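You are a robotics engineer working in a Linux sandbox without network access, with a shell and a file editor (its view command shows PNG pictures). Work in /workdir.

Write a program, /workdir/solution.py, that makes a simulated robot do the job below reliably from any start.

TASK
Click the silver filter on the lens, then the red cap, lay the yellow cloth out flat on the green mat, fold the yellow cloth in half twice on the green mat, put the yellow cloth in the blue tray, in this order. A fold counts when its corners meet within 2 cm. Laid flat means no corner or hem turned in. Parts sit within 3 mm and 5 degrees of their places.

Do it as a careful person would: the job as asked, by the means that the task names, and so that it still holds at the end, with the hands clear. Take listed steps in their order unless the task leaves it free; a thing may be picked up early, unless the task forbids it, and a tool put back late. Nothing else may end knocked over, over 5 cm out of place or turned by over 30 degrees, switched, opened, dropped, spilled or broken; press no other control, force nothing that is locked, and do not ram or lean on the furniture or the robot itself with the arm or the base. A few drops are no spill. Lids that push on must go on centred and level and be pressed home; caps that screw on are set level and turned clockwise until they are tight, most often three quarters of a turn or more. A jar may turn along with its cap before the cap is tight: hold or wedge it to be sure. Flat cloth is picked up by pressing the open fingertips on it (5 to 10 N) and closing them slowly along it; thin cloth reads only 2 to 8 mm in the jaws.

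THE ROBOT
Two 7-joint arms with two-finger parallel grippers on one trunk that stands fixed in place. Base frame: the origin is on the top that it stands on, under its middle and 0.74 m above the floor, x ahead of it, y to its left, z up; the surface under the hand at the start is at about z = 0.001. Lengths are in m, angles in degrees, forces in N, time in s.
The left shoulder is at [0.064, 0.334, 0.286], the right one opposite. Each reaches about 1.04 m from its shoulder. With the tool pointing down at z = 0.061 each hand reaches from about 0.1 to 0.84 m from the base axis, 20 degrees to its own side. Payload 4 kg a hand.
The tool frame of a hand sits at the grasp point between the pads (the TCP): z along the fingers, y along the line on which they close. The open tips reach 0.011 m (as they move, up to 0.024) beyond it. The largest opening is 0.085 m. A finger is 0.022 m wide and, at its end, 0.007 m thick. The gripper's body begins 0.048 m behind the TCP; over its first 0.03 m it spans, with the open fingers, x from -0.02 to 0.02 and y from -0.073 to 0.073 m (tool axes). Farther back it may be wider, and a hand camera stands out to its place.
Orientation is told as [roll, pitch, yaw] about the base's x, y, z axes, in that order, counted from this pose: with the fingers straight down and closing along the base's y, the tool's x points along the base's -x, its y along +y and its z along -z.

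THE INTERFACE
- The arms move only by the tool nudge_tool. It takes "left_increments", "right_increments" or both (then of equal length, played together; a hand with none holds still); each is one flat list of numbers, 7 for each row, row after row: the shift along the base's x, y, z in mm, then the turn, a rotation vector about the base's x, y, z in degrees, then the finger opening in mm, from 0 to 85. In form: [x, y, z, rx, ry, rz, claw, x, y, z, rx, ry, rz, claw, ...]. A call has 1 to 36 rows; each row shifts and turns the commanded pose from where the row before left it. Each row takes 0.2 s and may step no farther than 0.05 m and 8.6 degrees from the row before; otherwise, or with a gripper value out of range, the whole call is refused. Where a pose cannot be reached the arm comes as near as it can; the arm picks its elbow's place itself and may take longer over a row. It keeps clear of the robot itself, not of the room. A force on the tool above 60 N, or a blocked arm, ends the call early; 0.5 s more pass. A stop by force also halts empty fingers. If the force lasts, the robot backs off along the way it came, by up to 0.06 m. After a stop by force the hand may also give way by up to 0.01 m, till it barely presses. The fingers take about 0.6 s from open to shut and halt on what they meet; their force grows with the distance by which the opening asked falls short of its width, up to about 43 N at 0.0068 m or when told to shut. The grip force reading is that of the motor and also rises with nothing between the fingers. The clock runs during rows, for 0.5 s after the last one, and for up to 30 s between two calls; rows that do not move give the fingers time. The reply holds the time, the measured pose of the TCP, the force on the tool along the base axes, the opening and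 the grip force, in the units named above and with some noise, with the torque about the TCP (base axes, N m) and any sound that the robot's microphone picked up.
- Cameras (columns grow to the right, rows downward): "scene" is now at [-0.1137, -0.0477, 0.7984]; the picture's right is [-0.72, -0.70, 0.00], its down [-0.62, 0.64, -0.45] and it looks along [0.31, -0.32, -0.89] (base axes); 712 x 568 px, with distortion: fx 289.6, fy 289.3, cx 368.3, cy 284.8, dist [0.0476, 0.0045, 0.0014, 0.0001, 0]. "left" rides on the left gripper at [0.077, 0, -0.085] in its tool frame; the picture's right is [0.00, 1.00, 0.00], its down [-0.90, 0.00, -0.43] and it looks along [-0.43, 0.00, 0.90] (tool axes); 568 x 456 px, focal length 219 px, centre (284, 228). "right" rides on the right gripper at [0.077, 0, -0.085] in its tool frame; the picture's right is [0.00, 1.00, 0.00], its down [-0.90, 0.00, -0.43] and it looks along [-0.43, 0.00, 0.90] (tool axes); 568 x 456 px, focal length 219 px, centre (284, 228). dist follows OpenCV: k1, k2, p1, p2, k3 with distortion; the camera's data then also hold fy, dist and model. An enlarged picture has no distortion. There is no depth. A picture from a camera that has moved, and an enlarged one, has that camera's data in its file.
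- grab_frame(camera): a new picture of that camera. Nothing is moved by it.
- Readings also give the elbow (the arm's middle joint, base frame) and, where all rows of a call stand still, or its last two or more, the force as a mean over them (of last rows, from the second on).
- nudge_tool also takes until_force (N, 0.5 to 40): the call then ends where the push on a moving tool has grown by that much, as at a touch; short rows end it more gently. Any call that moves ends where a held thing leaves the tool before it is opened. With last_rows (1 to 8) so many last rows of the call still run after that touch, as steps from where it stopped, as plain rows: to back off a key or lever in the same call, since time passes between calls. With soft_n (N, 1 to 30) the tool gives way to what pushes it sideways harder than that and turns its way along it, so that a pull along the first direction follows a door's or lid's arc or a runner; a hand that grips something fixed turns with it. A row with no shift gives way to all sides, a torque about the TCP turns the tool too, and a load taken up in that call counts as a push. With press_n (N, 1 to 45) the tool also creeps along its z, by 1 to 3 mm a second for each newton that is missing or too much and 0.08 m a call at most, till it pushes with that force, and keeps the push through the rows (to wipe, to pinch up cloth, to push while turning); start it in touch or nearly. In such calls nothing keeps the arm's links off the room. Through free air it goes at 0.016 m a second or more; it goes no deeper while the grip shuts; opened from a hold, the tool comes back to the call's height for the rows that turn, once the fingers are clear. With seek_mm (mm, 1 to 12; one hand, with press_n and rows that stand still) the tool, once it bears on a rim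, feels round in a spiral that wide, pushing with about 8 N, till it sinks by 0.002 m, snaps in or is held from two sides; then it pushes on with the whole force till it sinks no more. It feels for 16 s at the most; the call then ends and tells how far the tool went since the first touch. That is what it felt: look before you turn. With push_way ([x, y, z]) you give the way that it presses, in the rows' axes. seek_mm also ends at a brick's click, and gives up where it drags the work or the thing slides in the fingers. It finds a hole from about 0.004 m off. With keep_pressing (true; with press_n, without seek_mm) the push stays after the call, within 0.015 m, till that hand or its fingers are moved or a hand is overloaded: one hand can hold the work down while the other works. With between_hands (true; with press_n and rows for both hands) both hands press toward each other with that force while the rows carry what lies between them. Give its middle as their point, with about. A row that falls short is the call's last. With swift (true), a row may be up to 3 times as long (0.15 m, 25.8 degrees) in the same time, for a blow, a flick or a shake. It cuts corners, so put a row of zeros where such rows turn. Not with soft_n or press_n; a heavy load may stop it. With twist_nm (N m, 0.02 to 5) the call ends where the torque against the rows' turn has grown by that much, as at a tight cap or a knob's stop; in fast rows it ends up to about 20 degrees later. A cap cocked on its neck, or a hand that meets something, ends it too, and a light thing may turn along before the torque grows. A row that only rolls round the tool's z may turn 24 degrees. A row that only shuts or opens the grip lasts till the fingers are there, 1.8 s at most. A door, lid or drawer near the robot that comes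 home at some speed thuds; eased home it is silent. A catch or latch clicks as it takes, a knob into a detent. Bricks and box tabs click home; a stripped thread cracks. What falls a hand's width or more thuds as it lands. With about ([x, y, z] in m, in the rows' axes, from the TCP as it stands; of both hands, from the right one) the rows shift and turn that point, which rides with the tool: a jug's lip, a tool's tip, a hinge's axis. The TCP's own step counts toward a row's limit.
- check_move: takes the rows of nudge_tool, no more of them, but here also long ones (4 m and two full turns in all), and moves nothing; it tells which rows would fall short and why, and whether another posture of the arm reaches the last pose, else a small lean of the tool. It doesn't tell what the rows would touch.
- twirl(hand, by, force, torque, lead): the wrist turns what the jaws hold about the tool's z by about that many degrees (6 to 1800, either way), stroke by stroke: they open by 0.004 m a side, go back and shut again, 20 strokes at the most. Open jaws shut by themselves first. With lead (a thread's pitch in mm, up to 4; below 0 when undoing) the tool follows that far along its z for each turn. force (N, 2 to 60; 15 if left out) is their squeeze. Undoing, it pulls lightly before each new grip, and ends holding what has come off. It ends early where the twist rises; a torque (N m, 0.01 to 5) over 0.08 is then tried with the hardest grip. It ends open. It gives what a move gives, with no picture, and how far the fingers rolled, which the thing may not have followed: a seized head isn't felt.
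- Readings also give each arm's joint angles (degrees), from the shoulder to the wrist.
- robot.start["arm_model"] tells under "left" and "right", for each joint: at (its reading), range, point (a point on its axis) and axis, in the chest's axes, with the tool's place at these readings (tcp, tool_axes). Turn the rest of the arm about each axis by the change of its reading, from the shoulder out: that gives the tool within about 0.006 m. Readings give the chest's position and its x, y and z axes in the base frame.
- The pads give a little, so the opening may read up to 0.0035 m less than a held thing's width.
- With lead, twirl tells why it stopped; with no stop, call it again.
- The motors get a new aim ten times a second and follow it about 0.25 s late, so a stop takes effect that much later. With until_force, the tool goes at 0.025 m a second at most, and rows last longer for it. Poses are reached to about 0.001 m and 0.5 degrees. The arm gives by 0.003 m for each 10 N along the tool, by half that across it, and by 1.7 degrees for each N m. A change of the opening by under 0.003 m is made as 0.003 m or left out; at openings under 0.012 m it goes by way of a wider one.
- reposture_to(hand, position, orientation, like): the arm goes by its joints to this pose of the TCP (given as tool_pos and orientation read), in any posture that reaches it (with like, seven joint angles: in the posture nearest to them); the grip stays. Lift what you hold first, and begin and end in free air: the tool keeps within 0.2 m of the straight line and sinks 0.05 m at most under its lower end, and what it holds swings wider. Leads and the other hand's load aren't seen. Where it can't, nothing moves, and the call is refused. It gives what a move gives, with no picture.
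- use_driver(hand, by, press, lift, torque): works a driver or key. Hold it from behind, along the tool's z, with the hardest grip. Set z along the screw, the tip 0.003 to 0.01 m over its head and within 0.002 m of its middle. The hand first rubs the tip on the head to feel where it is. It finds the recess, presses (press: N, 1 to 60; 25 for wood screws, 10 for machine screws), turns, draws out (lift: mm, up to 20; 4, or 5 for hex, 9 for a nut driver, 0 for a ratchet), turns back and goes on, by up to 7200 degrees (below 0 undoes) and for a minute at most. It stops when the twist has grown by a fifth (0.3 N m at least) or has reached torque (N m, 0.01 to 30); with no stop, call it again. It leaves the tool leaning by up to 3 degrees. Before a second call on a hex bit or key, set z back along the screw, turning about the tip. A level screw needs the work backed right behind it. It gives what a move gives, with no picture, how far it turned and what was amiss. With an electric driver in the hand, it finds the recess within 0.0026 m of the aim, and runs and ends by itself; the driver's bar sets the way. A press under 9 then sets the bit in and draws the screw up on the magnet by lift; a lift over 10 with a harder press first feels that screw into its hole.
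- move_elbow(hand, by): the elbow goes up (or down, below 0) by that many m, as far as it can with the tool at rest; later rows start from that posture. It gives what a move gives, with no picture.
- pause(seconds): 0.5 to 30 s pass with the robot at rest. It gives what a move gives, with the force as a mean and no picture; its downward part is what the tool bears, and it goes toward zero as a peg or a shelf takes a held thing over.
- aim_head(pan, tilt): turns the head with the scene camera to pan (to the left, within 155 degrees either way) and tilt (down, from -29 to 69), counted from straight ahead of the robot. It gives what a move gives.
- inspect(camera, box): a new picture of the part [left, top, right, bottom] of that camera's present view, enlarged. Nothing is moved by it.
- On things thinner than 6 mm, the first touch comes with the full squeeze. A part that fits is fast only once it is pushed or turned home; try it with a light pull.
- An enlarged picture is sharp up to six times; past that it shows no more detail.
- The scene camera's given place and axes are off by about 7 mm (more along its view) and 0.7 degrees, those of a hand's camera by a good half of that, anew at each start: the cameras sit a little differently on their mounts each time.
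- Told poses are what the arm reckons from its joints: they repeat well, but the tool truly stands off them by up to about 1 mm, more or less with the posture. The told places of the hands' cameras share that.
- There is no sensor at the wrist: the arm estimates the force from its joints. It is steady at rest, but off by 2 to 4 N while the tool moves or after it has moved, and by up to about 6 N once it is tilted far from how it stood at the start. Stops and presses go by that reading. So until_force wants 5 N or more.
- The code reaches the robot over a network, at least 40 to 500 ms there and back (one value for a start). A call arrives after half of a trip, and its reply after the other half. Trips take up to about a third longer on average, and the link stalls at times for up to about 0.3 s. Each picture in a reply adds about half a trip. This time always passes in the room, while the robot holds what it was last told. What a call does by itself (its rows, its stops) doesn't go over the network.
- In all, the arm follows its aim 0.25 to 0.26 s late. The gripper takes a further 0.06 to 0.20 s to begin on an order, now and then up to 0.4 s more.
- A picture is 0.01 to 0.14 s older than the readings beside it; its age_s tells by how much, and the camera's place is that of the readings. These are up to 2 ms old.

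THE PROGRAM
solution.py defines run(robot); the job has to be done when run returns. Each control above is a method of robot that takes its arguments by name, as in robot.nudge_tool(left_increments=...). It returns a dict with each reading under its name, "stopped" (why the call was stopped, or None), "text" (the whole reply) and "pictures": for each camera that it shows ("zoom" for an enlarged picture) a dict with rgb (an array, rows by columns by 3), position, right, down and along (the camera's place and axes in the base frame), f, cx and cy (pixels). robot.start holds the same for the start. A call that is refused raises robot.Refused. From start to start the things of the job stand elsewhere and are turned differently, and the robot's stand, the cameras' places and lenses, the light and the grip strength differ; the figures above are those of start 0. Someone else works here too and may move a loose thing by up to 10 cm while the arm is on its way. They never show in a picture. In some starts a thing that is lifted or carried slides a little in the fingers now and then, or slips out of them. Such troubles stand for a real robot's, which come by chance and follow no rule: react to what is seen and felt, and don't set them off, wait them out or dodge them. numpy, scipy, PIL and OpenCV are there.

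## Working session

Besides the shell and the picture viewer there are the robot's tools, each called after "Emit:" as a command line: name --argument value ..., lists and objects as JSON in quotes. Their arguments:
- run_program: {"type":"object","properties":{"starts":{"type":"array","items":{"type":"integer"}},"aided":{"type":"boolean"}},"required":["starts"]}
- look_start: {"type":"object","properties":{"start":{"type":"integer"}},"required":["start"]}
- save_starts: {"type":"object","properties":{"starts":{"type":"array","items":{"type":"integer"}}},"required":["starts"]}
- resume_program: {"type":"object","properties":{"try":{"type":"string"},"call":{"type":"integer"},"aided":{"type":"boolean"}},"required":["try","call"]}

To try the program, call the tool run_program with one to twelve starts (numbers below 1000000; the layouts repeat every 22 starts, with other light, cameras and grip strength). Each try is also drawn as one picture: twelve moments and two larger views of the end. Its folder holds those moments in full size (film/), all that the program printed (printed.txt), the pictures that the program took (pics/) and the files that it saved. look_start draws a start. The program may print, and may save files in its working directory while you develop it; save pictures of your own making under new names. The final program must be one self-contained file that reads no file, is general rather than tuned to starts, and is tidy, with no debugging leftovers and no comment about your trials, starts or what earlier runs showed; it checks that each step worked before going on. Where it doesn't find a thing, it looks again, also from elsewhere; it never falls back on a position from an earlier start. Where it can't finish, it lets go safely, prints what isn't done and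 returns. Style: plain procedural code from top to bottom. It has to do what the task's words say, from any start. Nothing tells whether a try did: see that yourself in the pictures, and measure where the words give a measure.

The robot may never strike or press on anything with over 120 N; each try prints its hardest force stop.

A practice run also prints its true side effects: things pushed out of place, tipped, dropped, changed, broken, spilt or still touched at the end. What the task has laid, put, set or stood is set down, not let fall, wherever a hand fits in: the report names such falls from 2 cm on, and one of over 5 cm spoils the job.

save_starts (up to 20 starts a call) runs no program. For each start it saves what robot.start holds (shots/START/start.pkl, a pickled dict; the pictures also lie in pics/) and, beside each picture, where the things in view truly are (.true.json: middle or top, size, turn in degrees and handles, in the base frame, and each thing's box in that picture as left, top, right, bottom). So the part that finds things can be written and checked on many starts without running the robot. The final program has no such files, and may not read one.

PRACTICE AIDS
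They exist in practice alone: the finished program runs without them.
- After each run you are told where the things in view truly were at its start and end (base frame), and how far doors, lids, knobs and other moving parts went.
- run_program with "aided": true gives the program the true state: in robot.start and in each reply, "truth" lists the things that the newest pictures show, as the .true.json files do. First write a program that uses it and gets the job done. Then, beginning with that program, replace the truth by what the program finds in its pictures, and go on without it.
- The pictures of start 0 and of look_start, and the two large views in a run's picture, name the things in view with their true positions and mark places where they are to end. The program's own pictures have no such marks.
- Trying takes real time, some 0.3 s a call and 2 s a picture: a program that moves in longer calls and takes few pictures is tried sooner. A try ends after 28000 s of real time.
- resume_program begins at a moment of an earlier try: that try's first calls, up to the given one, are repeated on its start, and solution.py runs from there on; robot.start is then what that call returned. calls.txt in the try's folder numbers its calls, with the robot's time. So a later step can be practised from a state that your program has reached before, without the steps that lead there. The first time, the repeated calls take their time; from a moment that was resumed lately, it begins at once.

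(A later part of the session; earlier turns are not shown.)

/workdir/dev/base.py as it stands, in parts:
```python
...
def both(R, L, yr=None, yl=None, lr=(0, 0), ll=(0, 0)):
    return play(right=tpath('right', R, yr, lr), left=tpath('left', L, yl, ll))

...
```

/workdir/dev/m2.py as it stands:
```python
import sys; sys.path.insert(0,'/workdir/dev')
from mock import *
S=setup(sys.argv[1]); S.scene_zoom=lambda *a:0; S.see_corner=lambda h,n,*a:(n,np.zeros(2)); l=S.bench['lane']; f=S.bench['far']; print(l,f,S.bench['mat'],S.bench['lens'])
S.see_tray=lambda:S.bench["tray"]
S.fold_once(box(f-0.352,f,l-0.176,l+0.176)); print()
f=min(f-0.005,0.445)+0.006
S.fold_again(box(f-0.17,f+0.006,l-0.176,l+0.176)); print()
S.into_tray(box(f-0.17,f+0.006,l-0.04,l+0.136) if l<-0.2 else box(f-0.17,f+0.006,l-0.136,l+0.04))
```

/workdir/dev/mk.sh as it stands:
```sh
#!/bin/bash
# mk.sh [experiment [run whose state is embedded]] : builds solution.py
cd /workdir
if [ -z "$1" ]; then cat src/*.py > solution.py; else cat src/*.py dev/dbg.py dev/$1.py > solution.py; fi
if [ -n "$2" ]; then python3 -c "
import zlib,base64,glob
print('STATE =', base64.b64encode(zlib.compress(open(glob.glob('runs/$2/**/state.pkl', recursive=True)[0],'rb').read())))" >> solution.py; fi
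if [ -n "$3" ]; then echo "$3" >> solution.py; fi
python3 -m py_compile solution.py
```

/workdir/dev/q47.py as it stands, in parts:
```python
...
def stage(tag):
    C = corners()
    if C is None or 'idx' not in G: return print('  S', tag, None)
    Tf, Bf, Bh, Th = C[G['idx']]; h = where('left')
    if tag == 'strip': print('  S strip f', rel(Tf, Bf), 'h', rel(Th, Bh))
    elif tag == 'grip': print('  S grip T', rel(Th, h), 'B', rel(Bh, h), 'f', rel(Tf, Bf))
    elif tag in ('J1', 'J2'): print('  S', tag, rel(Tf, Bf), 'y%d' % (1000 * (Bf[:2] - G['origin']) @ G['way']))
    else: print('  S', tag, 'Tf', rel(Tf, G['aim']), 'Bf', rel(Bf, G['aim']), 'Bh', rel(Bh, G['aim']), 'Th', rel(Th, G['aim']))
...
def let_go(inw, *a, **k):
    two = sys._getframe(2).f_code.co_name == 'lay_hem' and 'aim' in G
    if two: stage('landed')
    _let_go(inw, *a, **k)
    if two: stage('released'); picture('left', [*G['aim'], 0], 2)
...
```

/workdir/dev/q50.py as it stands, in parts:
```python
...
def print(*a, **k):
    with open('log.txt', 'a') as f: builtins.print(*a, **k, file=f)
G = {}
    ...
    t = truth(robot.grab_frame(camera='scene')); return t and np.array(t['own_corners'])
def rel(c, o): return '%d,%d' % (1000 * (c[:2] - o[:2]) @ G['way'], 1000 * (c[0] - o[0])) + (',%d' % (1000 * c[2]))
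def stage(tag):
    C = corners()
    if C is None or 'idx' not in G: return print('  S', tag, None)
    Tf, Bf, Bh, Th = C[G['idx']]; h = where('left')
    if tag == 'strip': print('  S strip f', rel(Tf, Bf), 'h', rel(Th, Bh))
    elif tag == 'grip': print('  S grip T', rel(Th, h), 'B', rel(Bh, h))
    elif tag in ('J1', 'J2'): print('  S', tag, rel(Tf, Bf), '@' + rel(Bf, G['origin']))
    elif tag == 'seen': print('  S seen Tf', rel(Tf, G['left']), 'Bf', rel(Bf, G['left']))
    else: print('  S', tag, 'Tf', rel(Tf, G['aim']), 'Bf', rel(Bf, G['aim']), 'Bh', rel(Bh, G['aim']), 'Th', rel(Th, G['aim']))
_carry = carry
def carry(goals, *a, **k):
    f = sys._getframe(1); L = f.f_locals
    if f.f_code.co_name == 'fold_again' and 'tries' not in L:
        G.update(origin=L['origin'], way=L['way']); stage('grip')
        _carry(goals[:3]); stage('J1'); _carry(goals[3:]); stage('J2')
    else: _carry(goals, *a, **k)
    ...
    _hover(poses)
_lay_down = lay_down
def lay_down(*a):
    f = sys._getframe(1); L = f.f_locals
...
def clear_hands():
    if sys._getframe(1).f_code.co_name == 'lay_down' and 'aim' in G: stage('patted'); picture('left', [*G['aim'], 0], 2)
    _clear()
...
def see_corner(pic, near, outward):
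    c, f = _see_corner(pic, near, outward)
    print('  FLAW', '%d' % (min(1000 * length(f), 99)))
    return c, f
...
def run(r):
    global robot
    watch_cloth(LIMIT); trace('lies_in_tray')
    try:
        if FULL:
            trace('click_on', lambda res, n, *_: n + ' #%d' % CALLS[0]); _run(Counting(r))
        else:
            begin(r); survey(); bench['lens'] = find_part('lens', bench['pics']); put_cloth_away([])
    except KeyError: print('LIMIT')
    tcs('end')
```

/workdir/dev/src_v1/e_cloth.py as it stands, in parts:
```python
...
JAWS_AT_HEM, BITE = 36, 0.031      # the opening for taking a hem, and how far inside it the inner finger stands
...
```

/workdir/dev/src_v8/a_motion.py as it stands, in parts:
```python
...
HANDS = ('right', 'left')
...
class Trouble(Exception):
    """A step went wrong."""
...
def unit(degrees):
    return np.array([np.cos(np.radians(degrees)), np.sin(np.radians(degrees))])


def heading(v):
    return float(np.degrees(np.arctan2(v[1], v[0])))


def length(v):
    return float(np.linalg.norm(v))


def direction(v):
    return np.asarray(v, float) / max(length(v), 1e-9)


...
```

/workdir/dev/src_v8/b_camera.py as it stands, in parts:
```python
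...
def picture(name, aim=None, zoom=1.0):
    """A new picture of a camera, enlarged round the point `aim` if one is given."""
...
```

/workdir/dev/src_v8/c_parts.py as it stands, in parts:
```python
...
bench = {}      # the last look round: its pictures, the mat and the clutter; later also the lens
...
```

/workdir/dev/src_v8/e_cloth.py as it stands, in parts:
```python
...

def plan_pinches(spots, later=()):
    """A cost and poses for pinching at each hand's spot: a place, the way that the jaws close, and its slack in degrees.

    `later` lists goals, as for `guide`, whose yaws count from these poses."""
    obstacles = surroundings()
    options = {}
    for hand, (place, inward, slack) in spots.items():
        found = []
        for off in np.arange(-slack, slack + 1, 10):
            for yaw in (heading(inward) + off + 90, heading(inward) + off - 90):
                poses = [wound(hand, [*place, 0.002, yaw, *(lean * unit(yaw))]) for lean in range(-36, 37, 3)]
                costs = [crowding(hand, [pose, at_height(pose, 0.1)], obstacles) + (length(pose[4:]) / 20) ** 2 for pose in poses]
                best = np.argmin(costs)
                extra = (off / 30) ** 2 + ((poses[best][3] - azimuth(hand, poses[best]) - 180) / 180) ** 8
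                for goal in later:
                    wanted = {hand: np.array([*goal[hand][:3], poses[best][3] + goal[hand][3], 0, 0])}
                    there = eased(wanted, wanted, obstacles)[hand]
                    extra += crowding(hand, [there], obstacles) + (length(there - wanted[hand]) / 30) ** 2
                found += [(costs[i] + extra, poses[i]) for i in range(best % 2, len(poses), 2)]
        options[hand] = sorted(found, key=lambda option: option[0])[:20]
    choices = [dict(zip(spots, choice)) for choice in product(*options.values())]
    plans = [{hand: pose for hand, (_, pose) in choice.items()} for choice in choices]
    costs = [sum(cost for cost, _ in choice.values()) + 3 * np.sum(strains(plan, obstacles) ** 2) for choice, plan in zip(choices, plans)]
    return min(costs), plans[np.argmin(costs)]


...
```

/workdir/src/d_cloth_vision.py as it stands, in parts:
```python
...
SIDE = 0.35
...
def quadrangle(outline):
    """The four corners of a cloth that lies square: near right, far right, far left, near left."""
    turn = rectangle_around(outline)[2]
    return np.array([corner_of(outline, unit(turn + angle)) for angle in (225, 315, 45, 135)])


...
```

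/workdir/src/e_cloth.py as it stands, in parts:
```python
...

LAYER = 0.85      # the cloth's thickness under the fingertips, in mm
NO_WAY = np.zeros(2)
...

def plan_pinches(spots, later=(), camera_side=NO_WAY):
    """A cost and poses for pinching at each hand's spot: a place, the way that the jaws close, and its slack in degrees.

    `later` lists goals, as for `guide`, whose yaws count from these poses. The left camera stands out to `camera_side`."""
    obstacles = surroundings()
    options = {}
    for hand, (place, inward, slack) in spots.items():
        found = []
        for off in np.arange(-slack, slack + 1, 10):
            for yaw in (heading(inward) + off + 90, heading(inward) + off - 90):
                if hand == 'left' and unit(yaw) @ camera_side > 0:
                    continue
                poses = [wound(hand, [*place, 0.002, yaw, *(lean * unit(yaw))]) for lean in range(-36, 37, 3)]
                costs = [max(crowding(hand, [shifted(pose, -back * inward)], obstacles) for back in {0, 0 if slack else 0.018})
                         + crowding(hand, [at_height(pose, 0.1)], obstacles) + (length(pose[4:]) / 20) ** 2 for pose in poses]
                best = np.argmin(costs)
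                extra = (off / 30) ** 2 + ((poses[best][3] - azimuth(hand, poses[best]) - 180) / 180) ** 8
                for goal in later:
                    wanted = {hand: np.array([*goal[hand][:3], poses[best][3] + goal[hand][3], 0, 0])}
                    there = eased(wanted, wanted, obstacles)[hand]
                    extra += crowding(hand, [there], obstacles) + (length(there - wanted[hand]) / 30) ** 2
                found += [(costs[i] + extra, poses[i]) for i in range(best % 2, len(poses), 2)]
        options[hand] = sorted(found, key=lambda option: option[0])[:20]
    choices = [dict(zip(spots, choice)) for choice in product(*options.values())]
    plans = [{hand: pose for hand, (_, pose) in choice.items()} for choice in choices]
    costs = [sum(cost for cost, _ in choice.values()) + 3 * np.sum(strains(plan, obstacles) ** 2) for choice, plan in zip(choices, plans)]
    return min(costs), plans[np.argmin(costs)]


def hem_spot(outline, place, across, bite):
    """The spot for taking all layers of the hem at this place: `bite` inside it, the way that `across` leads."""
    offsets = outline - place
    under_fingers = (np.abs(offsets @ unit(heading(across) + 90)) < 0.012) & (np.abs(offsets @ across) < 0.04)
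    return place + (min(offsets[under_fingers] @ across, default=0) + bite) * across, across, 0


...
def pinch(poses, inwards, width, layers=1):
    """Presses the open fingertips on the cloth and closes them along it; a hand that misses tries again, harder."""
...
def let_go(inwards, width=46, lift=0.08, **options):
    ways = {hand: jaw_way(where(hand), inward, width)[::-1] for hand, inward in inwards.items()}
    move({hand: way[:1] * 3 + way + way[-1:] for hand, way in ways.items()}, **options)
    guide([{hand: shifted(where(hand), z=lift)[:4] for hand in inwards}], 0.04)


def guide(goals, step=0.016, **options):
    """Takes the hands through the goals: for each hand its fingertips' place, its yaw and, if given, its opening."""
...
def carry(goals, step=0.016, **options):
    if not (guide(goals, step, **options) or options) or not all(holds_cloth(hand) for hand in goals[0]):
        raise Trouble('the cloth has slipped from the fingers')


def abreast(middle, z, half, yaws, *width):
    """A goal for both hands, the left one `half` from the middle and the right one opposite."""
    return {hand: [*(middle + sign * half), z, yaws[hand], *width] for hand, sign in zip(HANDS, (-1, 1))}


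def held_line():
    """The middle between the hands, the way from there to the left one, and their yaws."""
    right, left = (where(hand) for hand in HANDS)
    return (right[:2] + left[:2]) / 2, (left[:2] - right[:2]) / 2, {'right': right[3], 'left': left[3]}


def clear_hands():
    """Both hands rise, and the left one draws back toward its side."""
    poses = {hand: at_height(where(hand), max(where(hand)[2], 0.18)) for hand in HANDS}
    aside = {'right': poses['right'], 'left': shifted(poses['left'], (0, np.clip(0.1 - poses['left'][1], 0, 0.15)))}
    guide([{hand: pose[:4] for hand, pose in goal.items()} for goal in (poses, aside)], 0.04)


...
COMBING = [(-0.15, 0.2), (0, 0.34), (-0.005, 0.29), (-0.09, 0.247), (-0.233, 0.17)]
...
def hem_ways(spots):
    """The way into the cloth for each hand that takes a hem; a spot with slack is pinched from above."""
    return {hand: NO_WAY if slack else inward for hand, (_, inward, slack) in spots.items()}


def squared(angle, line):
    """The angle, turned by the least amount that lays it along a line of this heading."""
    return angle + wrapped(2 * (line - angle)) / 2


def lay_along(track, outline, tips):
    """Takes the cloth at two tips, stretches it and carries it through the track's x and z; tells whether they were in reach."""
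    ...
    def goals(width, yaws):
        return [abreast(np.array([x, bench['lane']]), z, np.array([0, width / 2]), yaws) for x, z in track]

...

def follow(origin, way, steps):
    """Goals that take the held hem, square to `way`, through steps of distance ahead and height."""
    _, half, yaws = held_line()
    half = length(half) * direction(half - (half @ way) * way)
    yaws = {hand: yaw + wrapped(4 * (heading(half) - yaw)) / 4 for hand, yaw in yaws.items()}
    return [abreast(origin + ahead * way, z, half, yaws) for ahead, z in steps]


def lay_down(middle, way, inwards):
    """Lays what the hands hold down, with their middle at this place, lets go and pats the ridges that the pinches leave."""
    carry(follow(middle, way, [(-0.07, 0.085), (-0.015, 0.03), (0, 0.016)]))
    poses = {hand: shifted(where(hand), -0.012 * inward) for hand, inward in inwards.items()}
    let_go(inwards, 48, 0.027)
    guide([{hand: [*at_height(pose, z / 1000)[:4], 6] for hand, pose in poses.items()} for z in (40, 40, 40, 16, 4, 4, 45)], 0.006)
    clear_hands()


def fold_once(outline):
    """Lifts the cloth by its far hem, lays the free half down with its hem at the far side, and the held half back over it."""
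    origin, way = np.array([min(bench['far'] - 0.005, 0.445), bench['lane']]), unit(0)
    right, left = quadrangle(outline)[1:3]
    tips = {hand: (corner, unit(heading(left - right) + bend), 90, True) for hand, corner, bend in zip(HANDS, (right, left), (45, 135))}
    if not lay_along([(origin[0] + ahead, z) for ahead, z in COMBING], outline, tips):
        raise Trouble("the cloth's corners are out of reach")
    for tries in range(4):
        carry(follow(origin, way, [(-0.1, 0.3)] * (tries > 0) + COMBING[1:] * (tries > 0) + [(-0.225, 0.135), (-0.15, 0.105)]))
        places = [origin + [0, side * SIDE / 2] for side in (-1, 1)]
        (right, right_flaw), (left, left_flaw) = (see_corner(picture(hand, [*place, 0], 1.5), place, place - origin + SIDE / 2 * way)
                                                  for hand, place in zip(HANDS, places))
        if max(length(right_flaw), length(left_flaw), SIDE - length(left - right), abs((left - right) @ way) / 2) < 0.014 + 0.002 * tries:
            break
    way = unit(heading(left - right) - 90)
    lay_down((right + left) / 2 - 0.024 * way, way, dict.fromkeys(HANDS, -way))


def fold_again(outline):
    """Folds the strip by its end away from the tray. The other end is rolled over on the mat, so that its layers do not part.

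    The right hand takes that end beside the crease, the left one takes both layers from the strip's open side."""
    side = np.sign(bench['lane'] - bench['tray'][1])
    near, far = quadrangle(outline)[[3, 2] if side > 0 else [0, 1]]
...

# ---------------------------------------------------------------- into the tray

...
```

```bash
cd /workdir; cp -r src dev/src_v9; python3 - <<'E'
p='src/e_cloth.py'; s=open(p).read()
s=s.replace("def plan_pinches(spots, later=(), camera_side=NO_WAY):","def plan_pinches(spots, later=()):").replace(" The left camera stands out to `camera_side`.","").replace("""                if hand == 'left' and unit(yaw) @ camera_side > 0:
                    continue
""","")
s=s.replace("LAYER = 0.85","BITE, OVER = 0.046, 0.028\nLAYER = 0.85")
a=s.index("def follow("); b=s.index("# ---------------------------------------------------------------- into the tray")
s=s[:a]+'''def follow(origin, way, steps):
    """Goals that take the held hem, square to `way`, through steps of distance ahead and height."""
    _, half, yaws = held_line()
    half = length(half) * direction(half - (half @ way) * way)
    yaws = {hand: squared(yaw, heading(half)) for hand, yaw in yaws.items()}
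    return [abreast(origin + ahead * way, z, half, yaws) for ahead, z in steps]


def see_free_hem(middle, way, span):
    """The right and the left corner of the hem that lies about here, ahead of the hands, and the flaws of both."""
    across = unit(squared(heading(held_line()[1]), heading(way) + 90))
    places = [middle + sign * span / 2 * across for sign in (-1, 1)]
    return zip(*(see_corner(picture(hand, [*place, 0], 1.5), place, way + direction(place - middle)) for hand, place in zip(HANDS, places)))


def lay_hem(middle, way, overhang):
    """Lays the held hem down at this place and pats it flat; once free, it reaches beyond the fingers by the overhang."""
    landing = middle - overhang * way
    carry(follow(landing, way, [(-0.07, 0.085), (-0.015, 0.03), (0, 0.016)]))
    let_go(dict.fromkeys(HANDS, -way), 1000 * overhang + 22, 0.027)
    pat = follow(landing, way, [(overhang / 2, z / 1000) for z in (40, 40, 40, 16, 4, 4, 45)])
    guide([{hand: [*pose, 6] for hand, pose in goal.items()} for goal in pat], 0.006)
    clear_hands()


def fold_once(outline):
    """Lifts the cloth by its far hem, lays the free half down with its hem at the far side, and the held half back over it."""
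    origin, way = np.array([min(bench['far'] - 0.005, 0.445), bench['lane']]), unit(0)
    right, left = quadrangle(outline)[1:3]
    tips = {hand: (corner, unit(heading(left - right) + bend), 90, True) for hand, corner, bend in zip(HANDS, (right, left), (45, 135))}
    if not lay_along([(origin[0] + ahead, z) for ahead, z in COMBING], outline, tips):
        raise Trouble("the cloth's corners are out of reach")
    for tries in range(4):
        carry(follow(origin, way, ([(-0.1, 0.3)] + COMBING[1:] if tries else []) + [(-0.225, 0.135), (-0.15, 0.105)]))
        (right, left), flaws = see_free_hem(origin, way, SIDE)
        if max(*map(length, flaws), SIDE - length(left - right), abs((left - right) @ way) / 2) < 0.014 + 0.002 * tries:
            break
    lay_hem((right + left) / 2, unit(heading(left - right) - 90), 0.024)


def fold_again(outline):
    """Folds the strip by its end away from the tray.

    The other end is rolled over on the mat, so that its two layers do not part, and drawn back a little till both are taut."""
    side = np.sign(bench['lane'] - bench['tray'][1])
    near, far = quadrangle(outline)[[3, 2] if side > 0 else [0, 1]]
    along = direction(far - near)
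    way = side * unit(heading(along) + 90)
    spots = {hand: hem_spot(outline, place, -way, BITE) for hand, place in zip(HANDS, (near + 0.028 * along, far - 0.026 * along))}
    cost, poses = plan_pinches(spots)
    if cost > 40:
        raise Trouble("the cloth's corners are out of reach")
    pinch(poses, hem_ways(spots), 1000 * BITE + 8, 2)

    origin, less = (near + far) / 2 + 0.012 * way, BITE - 0.046
    rolling = [(0.06, 0.293 - less), (-0.015, 0.295 - less), (-0.1, 0.278 - less), (-0.24, 0.18 - less), (-0.295 + less, 0.09), (-0.34 + less, 0.08)]
    carry(follow(origin, way, [(-0.09, 0.03), (-0.16, 0.2)] + rolling))
    for tries in range(3):
        carry(follow(origin, way, ([(-0.13, 0.345), (-0.1, 0.3)] + rolling if tries else []) + [(-0.275, 0.135), (-0.19, 0.105)]))
        (right, left), (_, lower) = see_free_hem(origin - 0.06 * way, way, SIDE / 2)
        if length(lower) < 0.04 and length(left - right) > SIDE / 2 - 0.03:
            break

    # The corners go midway between those of the two free layers. A lower one that does not show falls a little short.
    aim = left + (lower if 0.005 < length(lower) < 0.05 else -0.008 * way) / 2
    along = direction(left - right)
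    lay_hem(aim - (0.026 + length(held_line()[1])) * along, side * unit(heading(along) + 90), OVER)


'''+s[b:]
open(p,'w').write(s)
p='dev/q50.py'; s=open(p).read()
s=s.replace("_carry(goals[:3]); stage('J1'); _carry(goals[3:]); stage('J2')","_carry(goals[:3]); stage('J1'); _carry(goals[3:6]); stage('J2'); _carry(goals[6:]); stage('J3')")
s=s.replace("('J1', 'J2')","('J1', 'J2', 'J3')").replace("_lay_down = lay_down\ndef lay_down","_lay_down = lay_hem\ndef lay_hem").replace("== 'lay_down'","== 'lay_hem'")
s=s.replace("    global robot\n","    global robot, BITE, OVER\n    if SPLIT and int(r.start['pictures']['scene']['rgb'].sum()) % 2: BITE, OVER = 0.057, 0.034\n    print(BITE)\n")
s=s.replace("def rel(c, o): return '%d,%d' % (1000 * (c[:2] - o[:2]) @ G['way'], 1000 * (c[0] - o[0]))","def rel(c, o): return '%d,%d' % (1000 * (c[:2] - o[:2]) @ G['way'], 1000 * (c[:2] - o[:2]) @ unit(squared(0, heading(G['way']) + 90)))")
s=s.replace("if tag == 'grip'","if tag == 'grip'").replace("print('  S grip T', rel(Th, h), 'B', rel(Bh, h))","print('  S grip T', rel(Th, h), 'B', rel(Bh, h), 'f', rel(Tf, Bf))")
open(p,'w').write(s)
E
dev/mk.sh; python3 dev/m2.py 118_start11 | sed -n '17,36p' | cut -c1-140; python3 dev/m2.py 118_start21 | sed -n '17,33p' | cut -c1-140
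```

```text
   mock [[313, -235, 72, 360, -3, 0, 48], [431, -235, 72, 180, 0, 0, 48]] strain 6.6
   mock [[309, -235, 2, 360, -3, -2, 54], [431, -235, 2, 180, 0, -2, 54]] strain 6.5
   mock [[309, -262, 6, 360, -3, -5, 0], [431, -262, 6, 180, 0, -5, 0]] strain 5.8
   mock [[308, -358, 186, 354, 10, -7, 0], [430, -358, 186, 179, 1, -20, 0]] strain 0.1
   mock [[308, -199, 270, 360, 7, 2, 0], [430, -199, 270, 180, -5, -6, 0]] strain 0.1
   mock [[308, -261, 286, 359, 8, 3, 0], [430, -261, 286, 179, 0, -14, 0]] strain 0.1
   mock [[308, -420, 196, 349, 10, -15, 0], [430, -420, 196, 179, 4, -29, 0]] strain 0.1
   mock [[308, -544, 80, 337, 3, -28, 0], [430, -544, 80, 178, 6, -49, 0]] strain 0.4
   mock [[308, -394, 105, 355, 6, -14, 0], [430, -394, 105, 179, -2, -24, 0]] strain 0.1
   mock [[309, -296, 16, 357, 1, 1, 0], [430, -296, 16, 172, -5, -7, 0]] strain 0.4
   mock [[309, -271, 13, 357, 1, 1, 50], [430, -271, 13, 172, -5, -7, 50]] strain 1.2
   mock [[309, -271, 40, 356, 3, 2, 50], [430, -271, 40, 170, -5, -5, 50]] strain 0.2
   mock [[309, -282, 10, 358, 1, 2, 6], [430, -282, 10, 169, -4, -4, 6]] strain 0.6
   mock [[309, -282, 45, 359, 3, 2, 6], [431, -282, 45, 179, -5, -6, 6]] strain 0.2
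   mock [[309, -282, 180, 359, 0, 0, 6], [431, -132, 180, 179, 0, 0, 6]] strain 0.0

   mock [[298, -415, 72, 225, 0, 0, 48], [330, 280, 330, 90, 0, 0, 6]] strain 0.0
   mock [[298, -415, -8, 225, 0, 0, 85], [330, 280, 330, 90, 0, 0, 6]] strain 0.0
   mock [[298, -415, 5, 225, 0, 0, 0], [330, 280, 330, 90, 0, 0, 6]] strain 0.0

   mock [[276, -162, 72, 360, 6, 0, 48], [412, -162, 72, 180, -6, 0, 48]] strain 0.0
   mock [[283, -162, 2, 360, 6, 2, 54], [405, -162, 2, 180, -6, 2, 54]] strain 0.7
   mock [[283, -135, 6, 360, 6, 5, 0], [405, -135, 6, 180, -6, 5, 0]] strain 0.1
   mock [[282, -39, 186, 360, 7, 0, 0], [404, -39, 186, 180, -7, 0, 0]] strain 0.1
   mock [[282, -198, 270, 360, 7, 0, 0], [404, -198, 270, 180, -6, -3, 0]] strain 0.1
   mock [[282, -136, 287, 360, 7, 0, 0], [404, -136, 287, 180, -6, -1, 0]] strain 0.1
   mock [[282, 24, 196, 360, 7, 0, 0], [404, 24, 196, 180, -7, 0, 0]] strain 0.1
   mock [[282, 147, 80, 360, 7, 0, 0], [404, 147, 80, 180, -7, 0, 0]] strain 0.1
   mock [[282, -3, 105, 360, 7, 0, 0], [404, -3, 105, 180, -7, 0, 0]] strain 0.1
   mock [[283, -101, 16, 360, 7, 0, 0], [404, -101, 16, 180, -7, 0, 0]] strain 0.1
   mock [[283, -126, 13, 360, 7, 0, 50], [404, -126, 13, 180, -7, 0, 50]] strain 0.1
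   mock [[283, -126, 40, 360, 7, 0, 50], [404, -126, 40, 180, -7, 0, 50]] strain 0.1
   mock [[283, -115, 10, 360, 7, 0, 6], [404, -115, 10, 180, -7, 0, 6]] strain 0.1
   mock [[283, -115, 45, 360, 7, 0, 6], [404, -115, 45, 180, -7, 0, 6]] strain 0.1
   mock [[283, -115, 180, 360, 0, 0, 6], [404, 35, 180, 180, 0, 0, 6]] strain 0.0
```

```bash
cd /workdir; dev/mk.sh q50 "" "LIMIT, FULL, SPLIT = 5, False, True"
```

```text
(no output)
```

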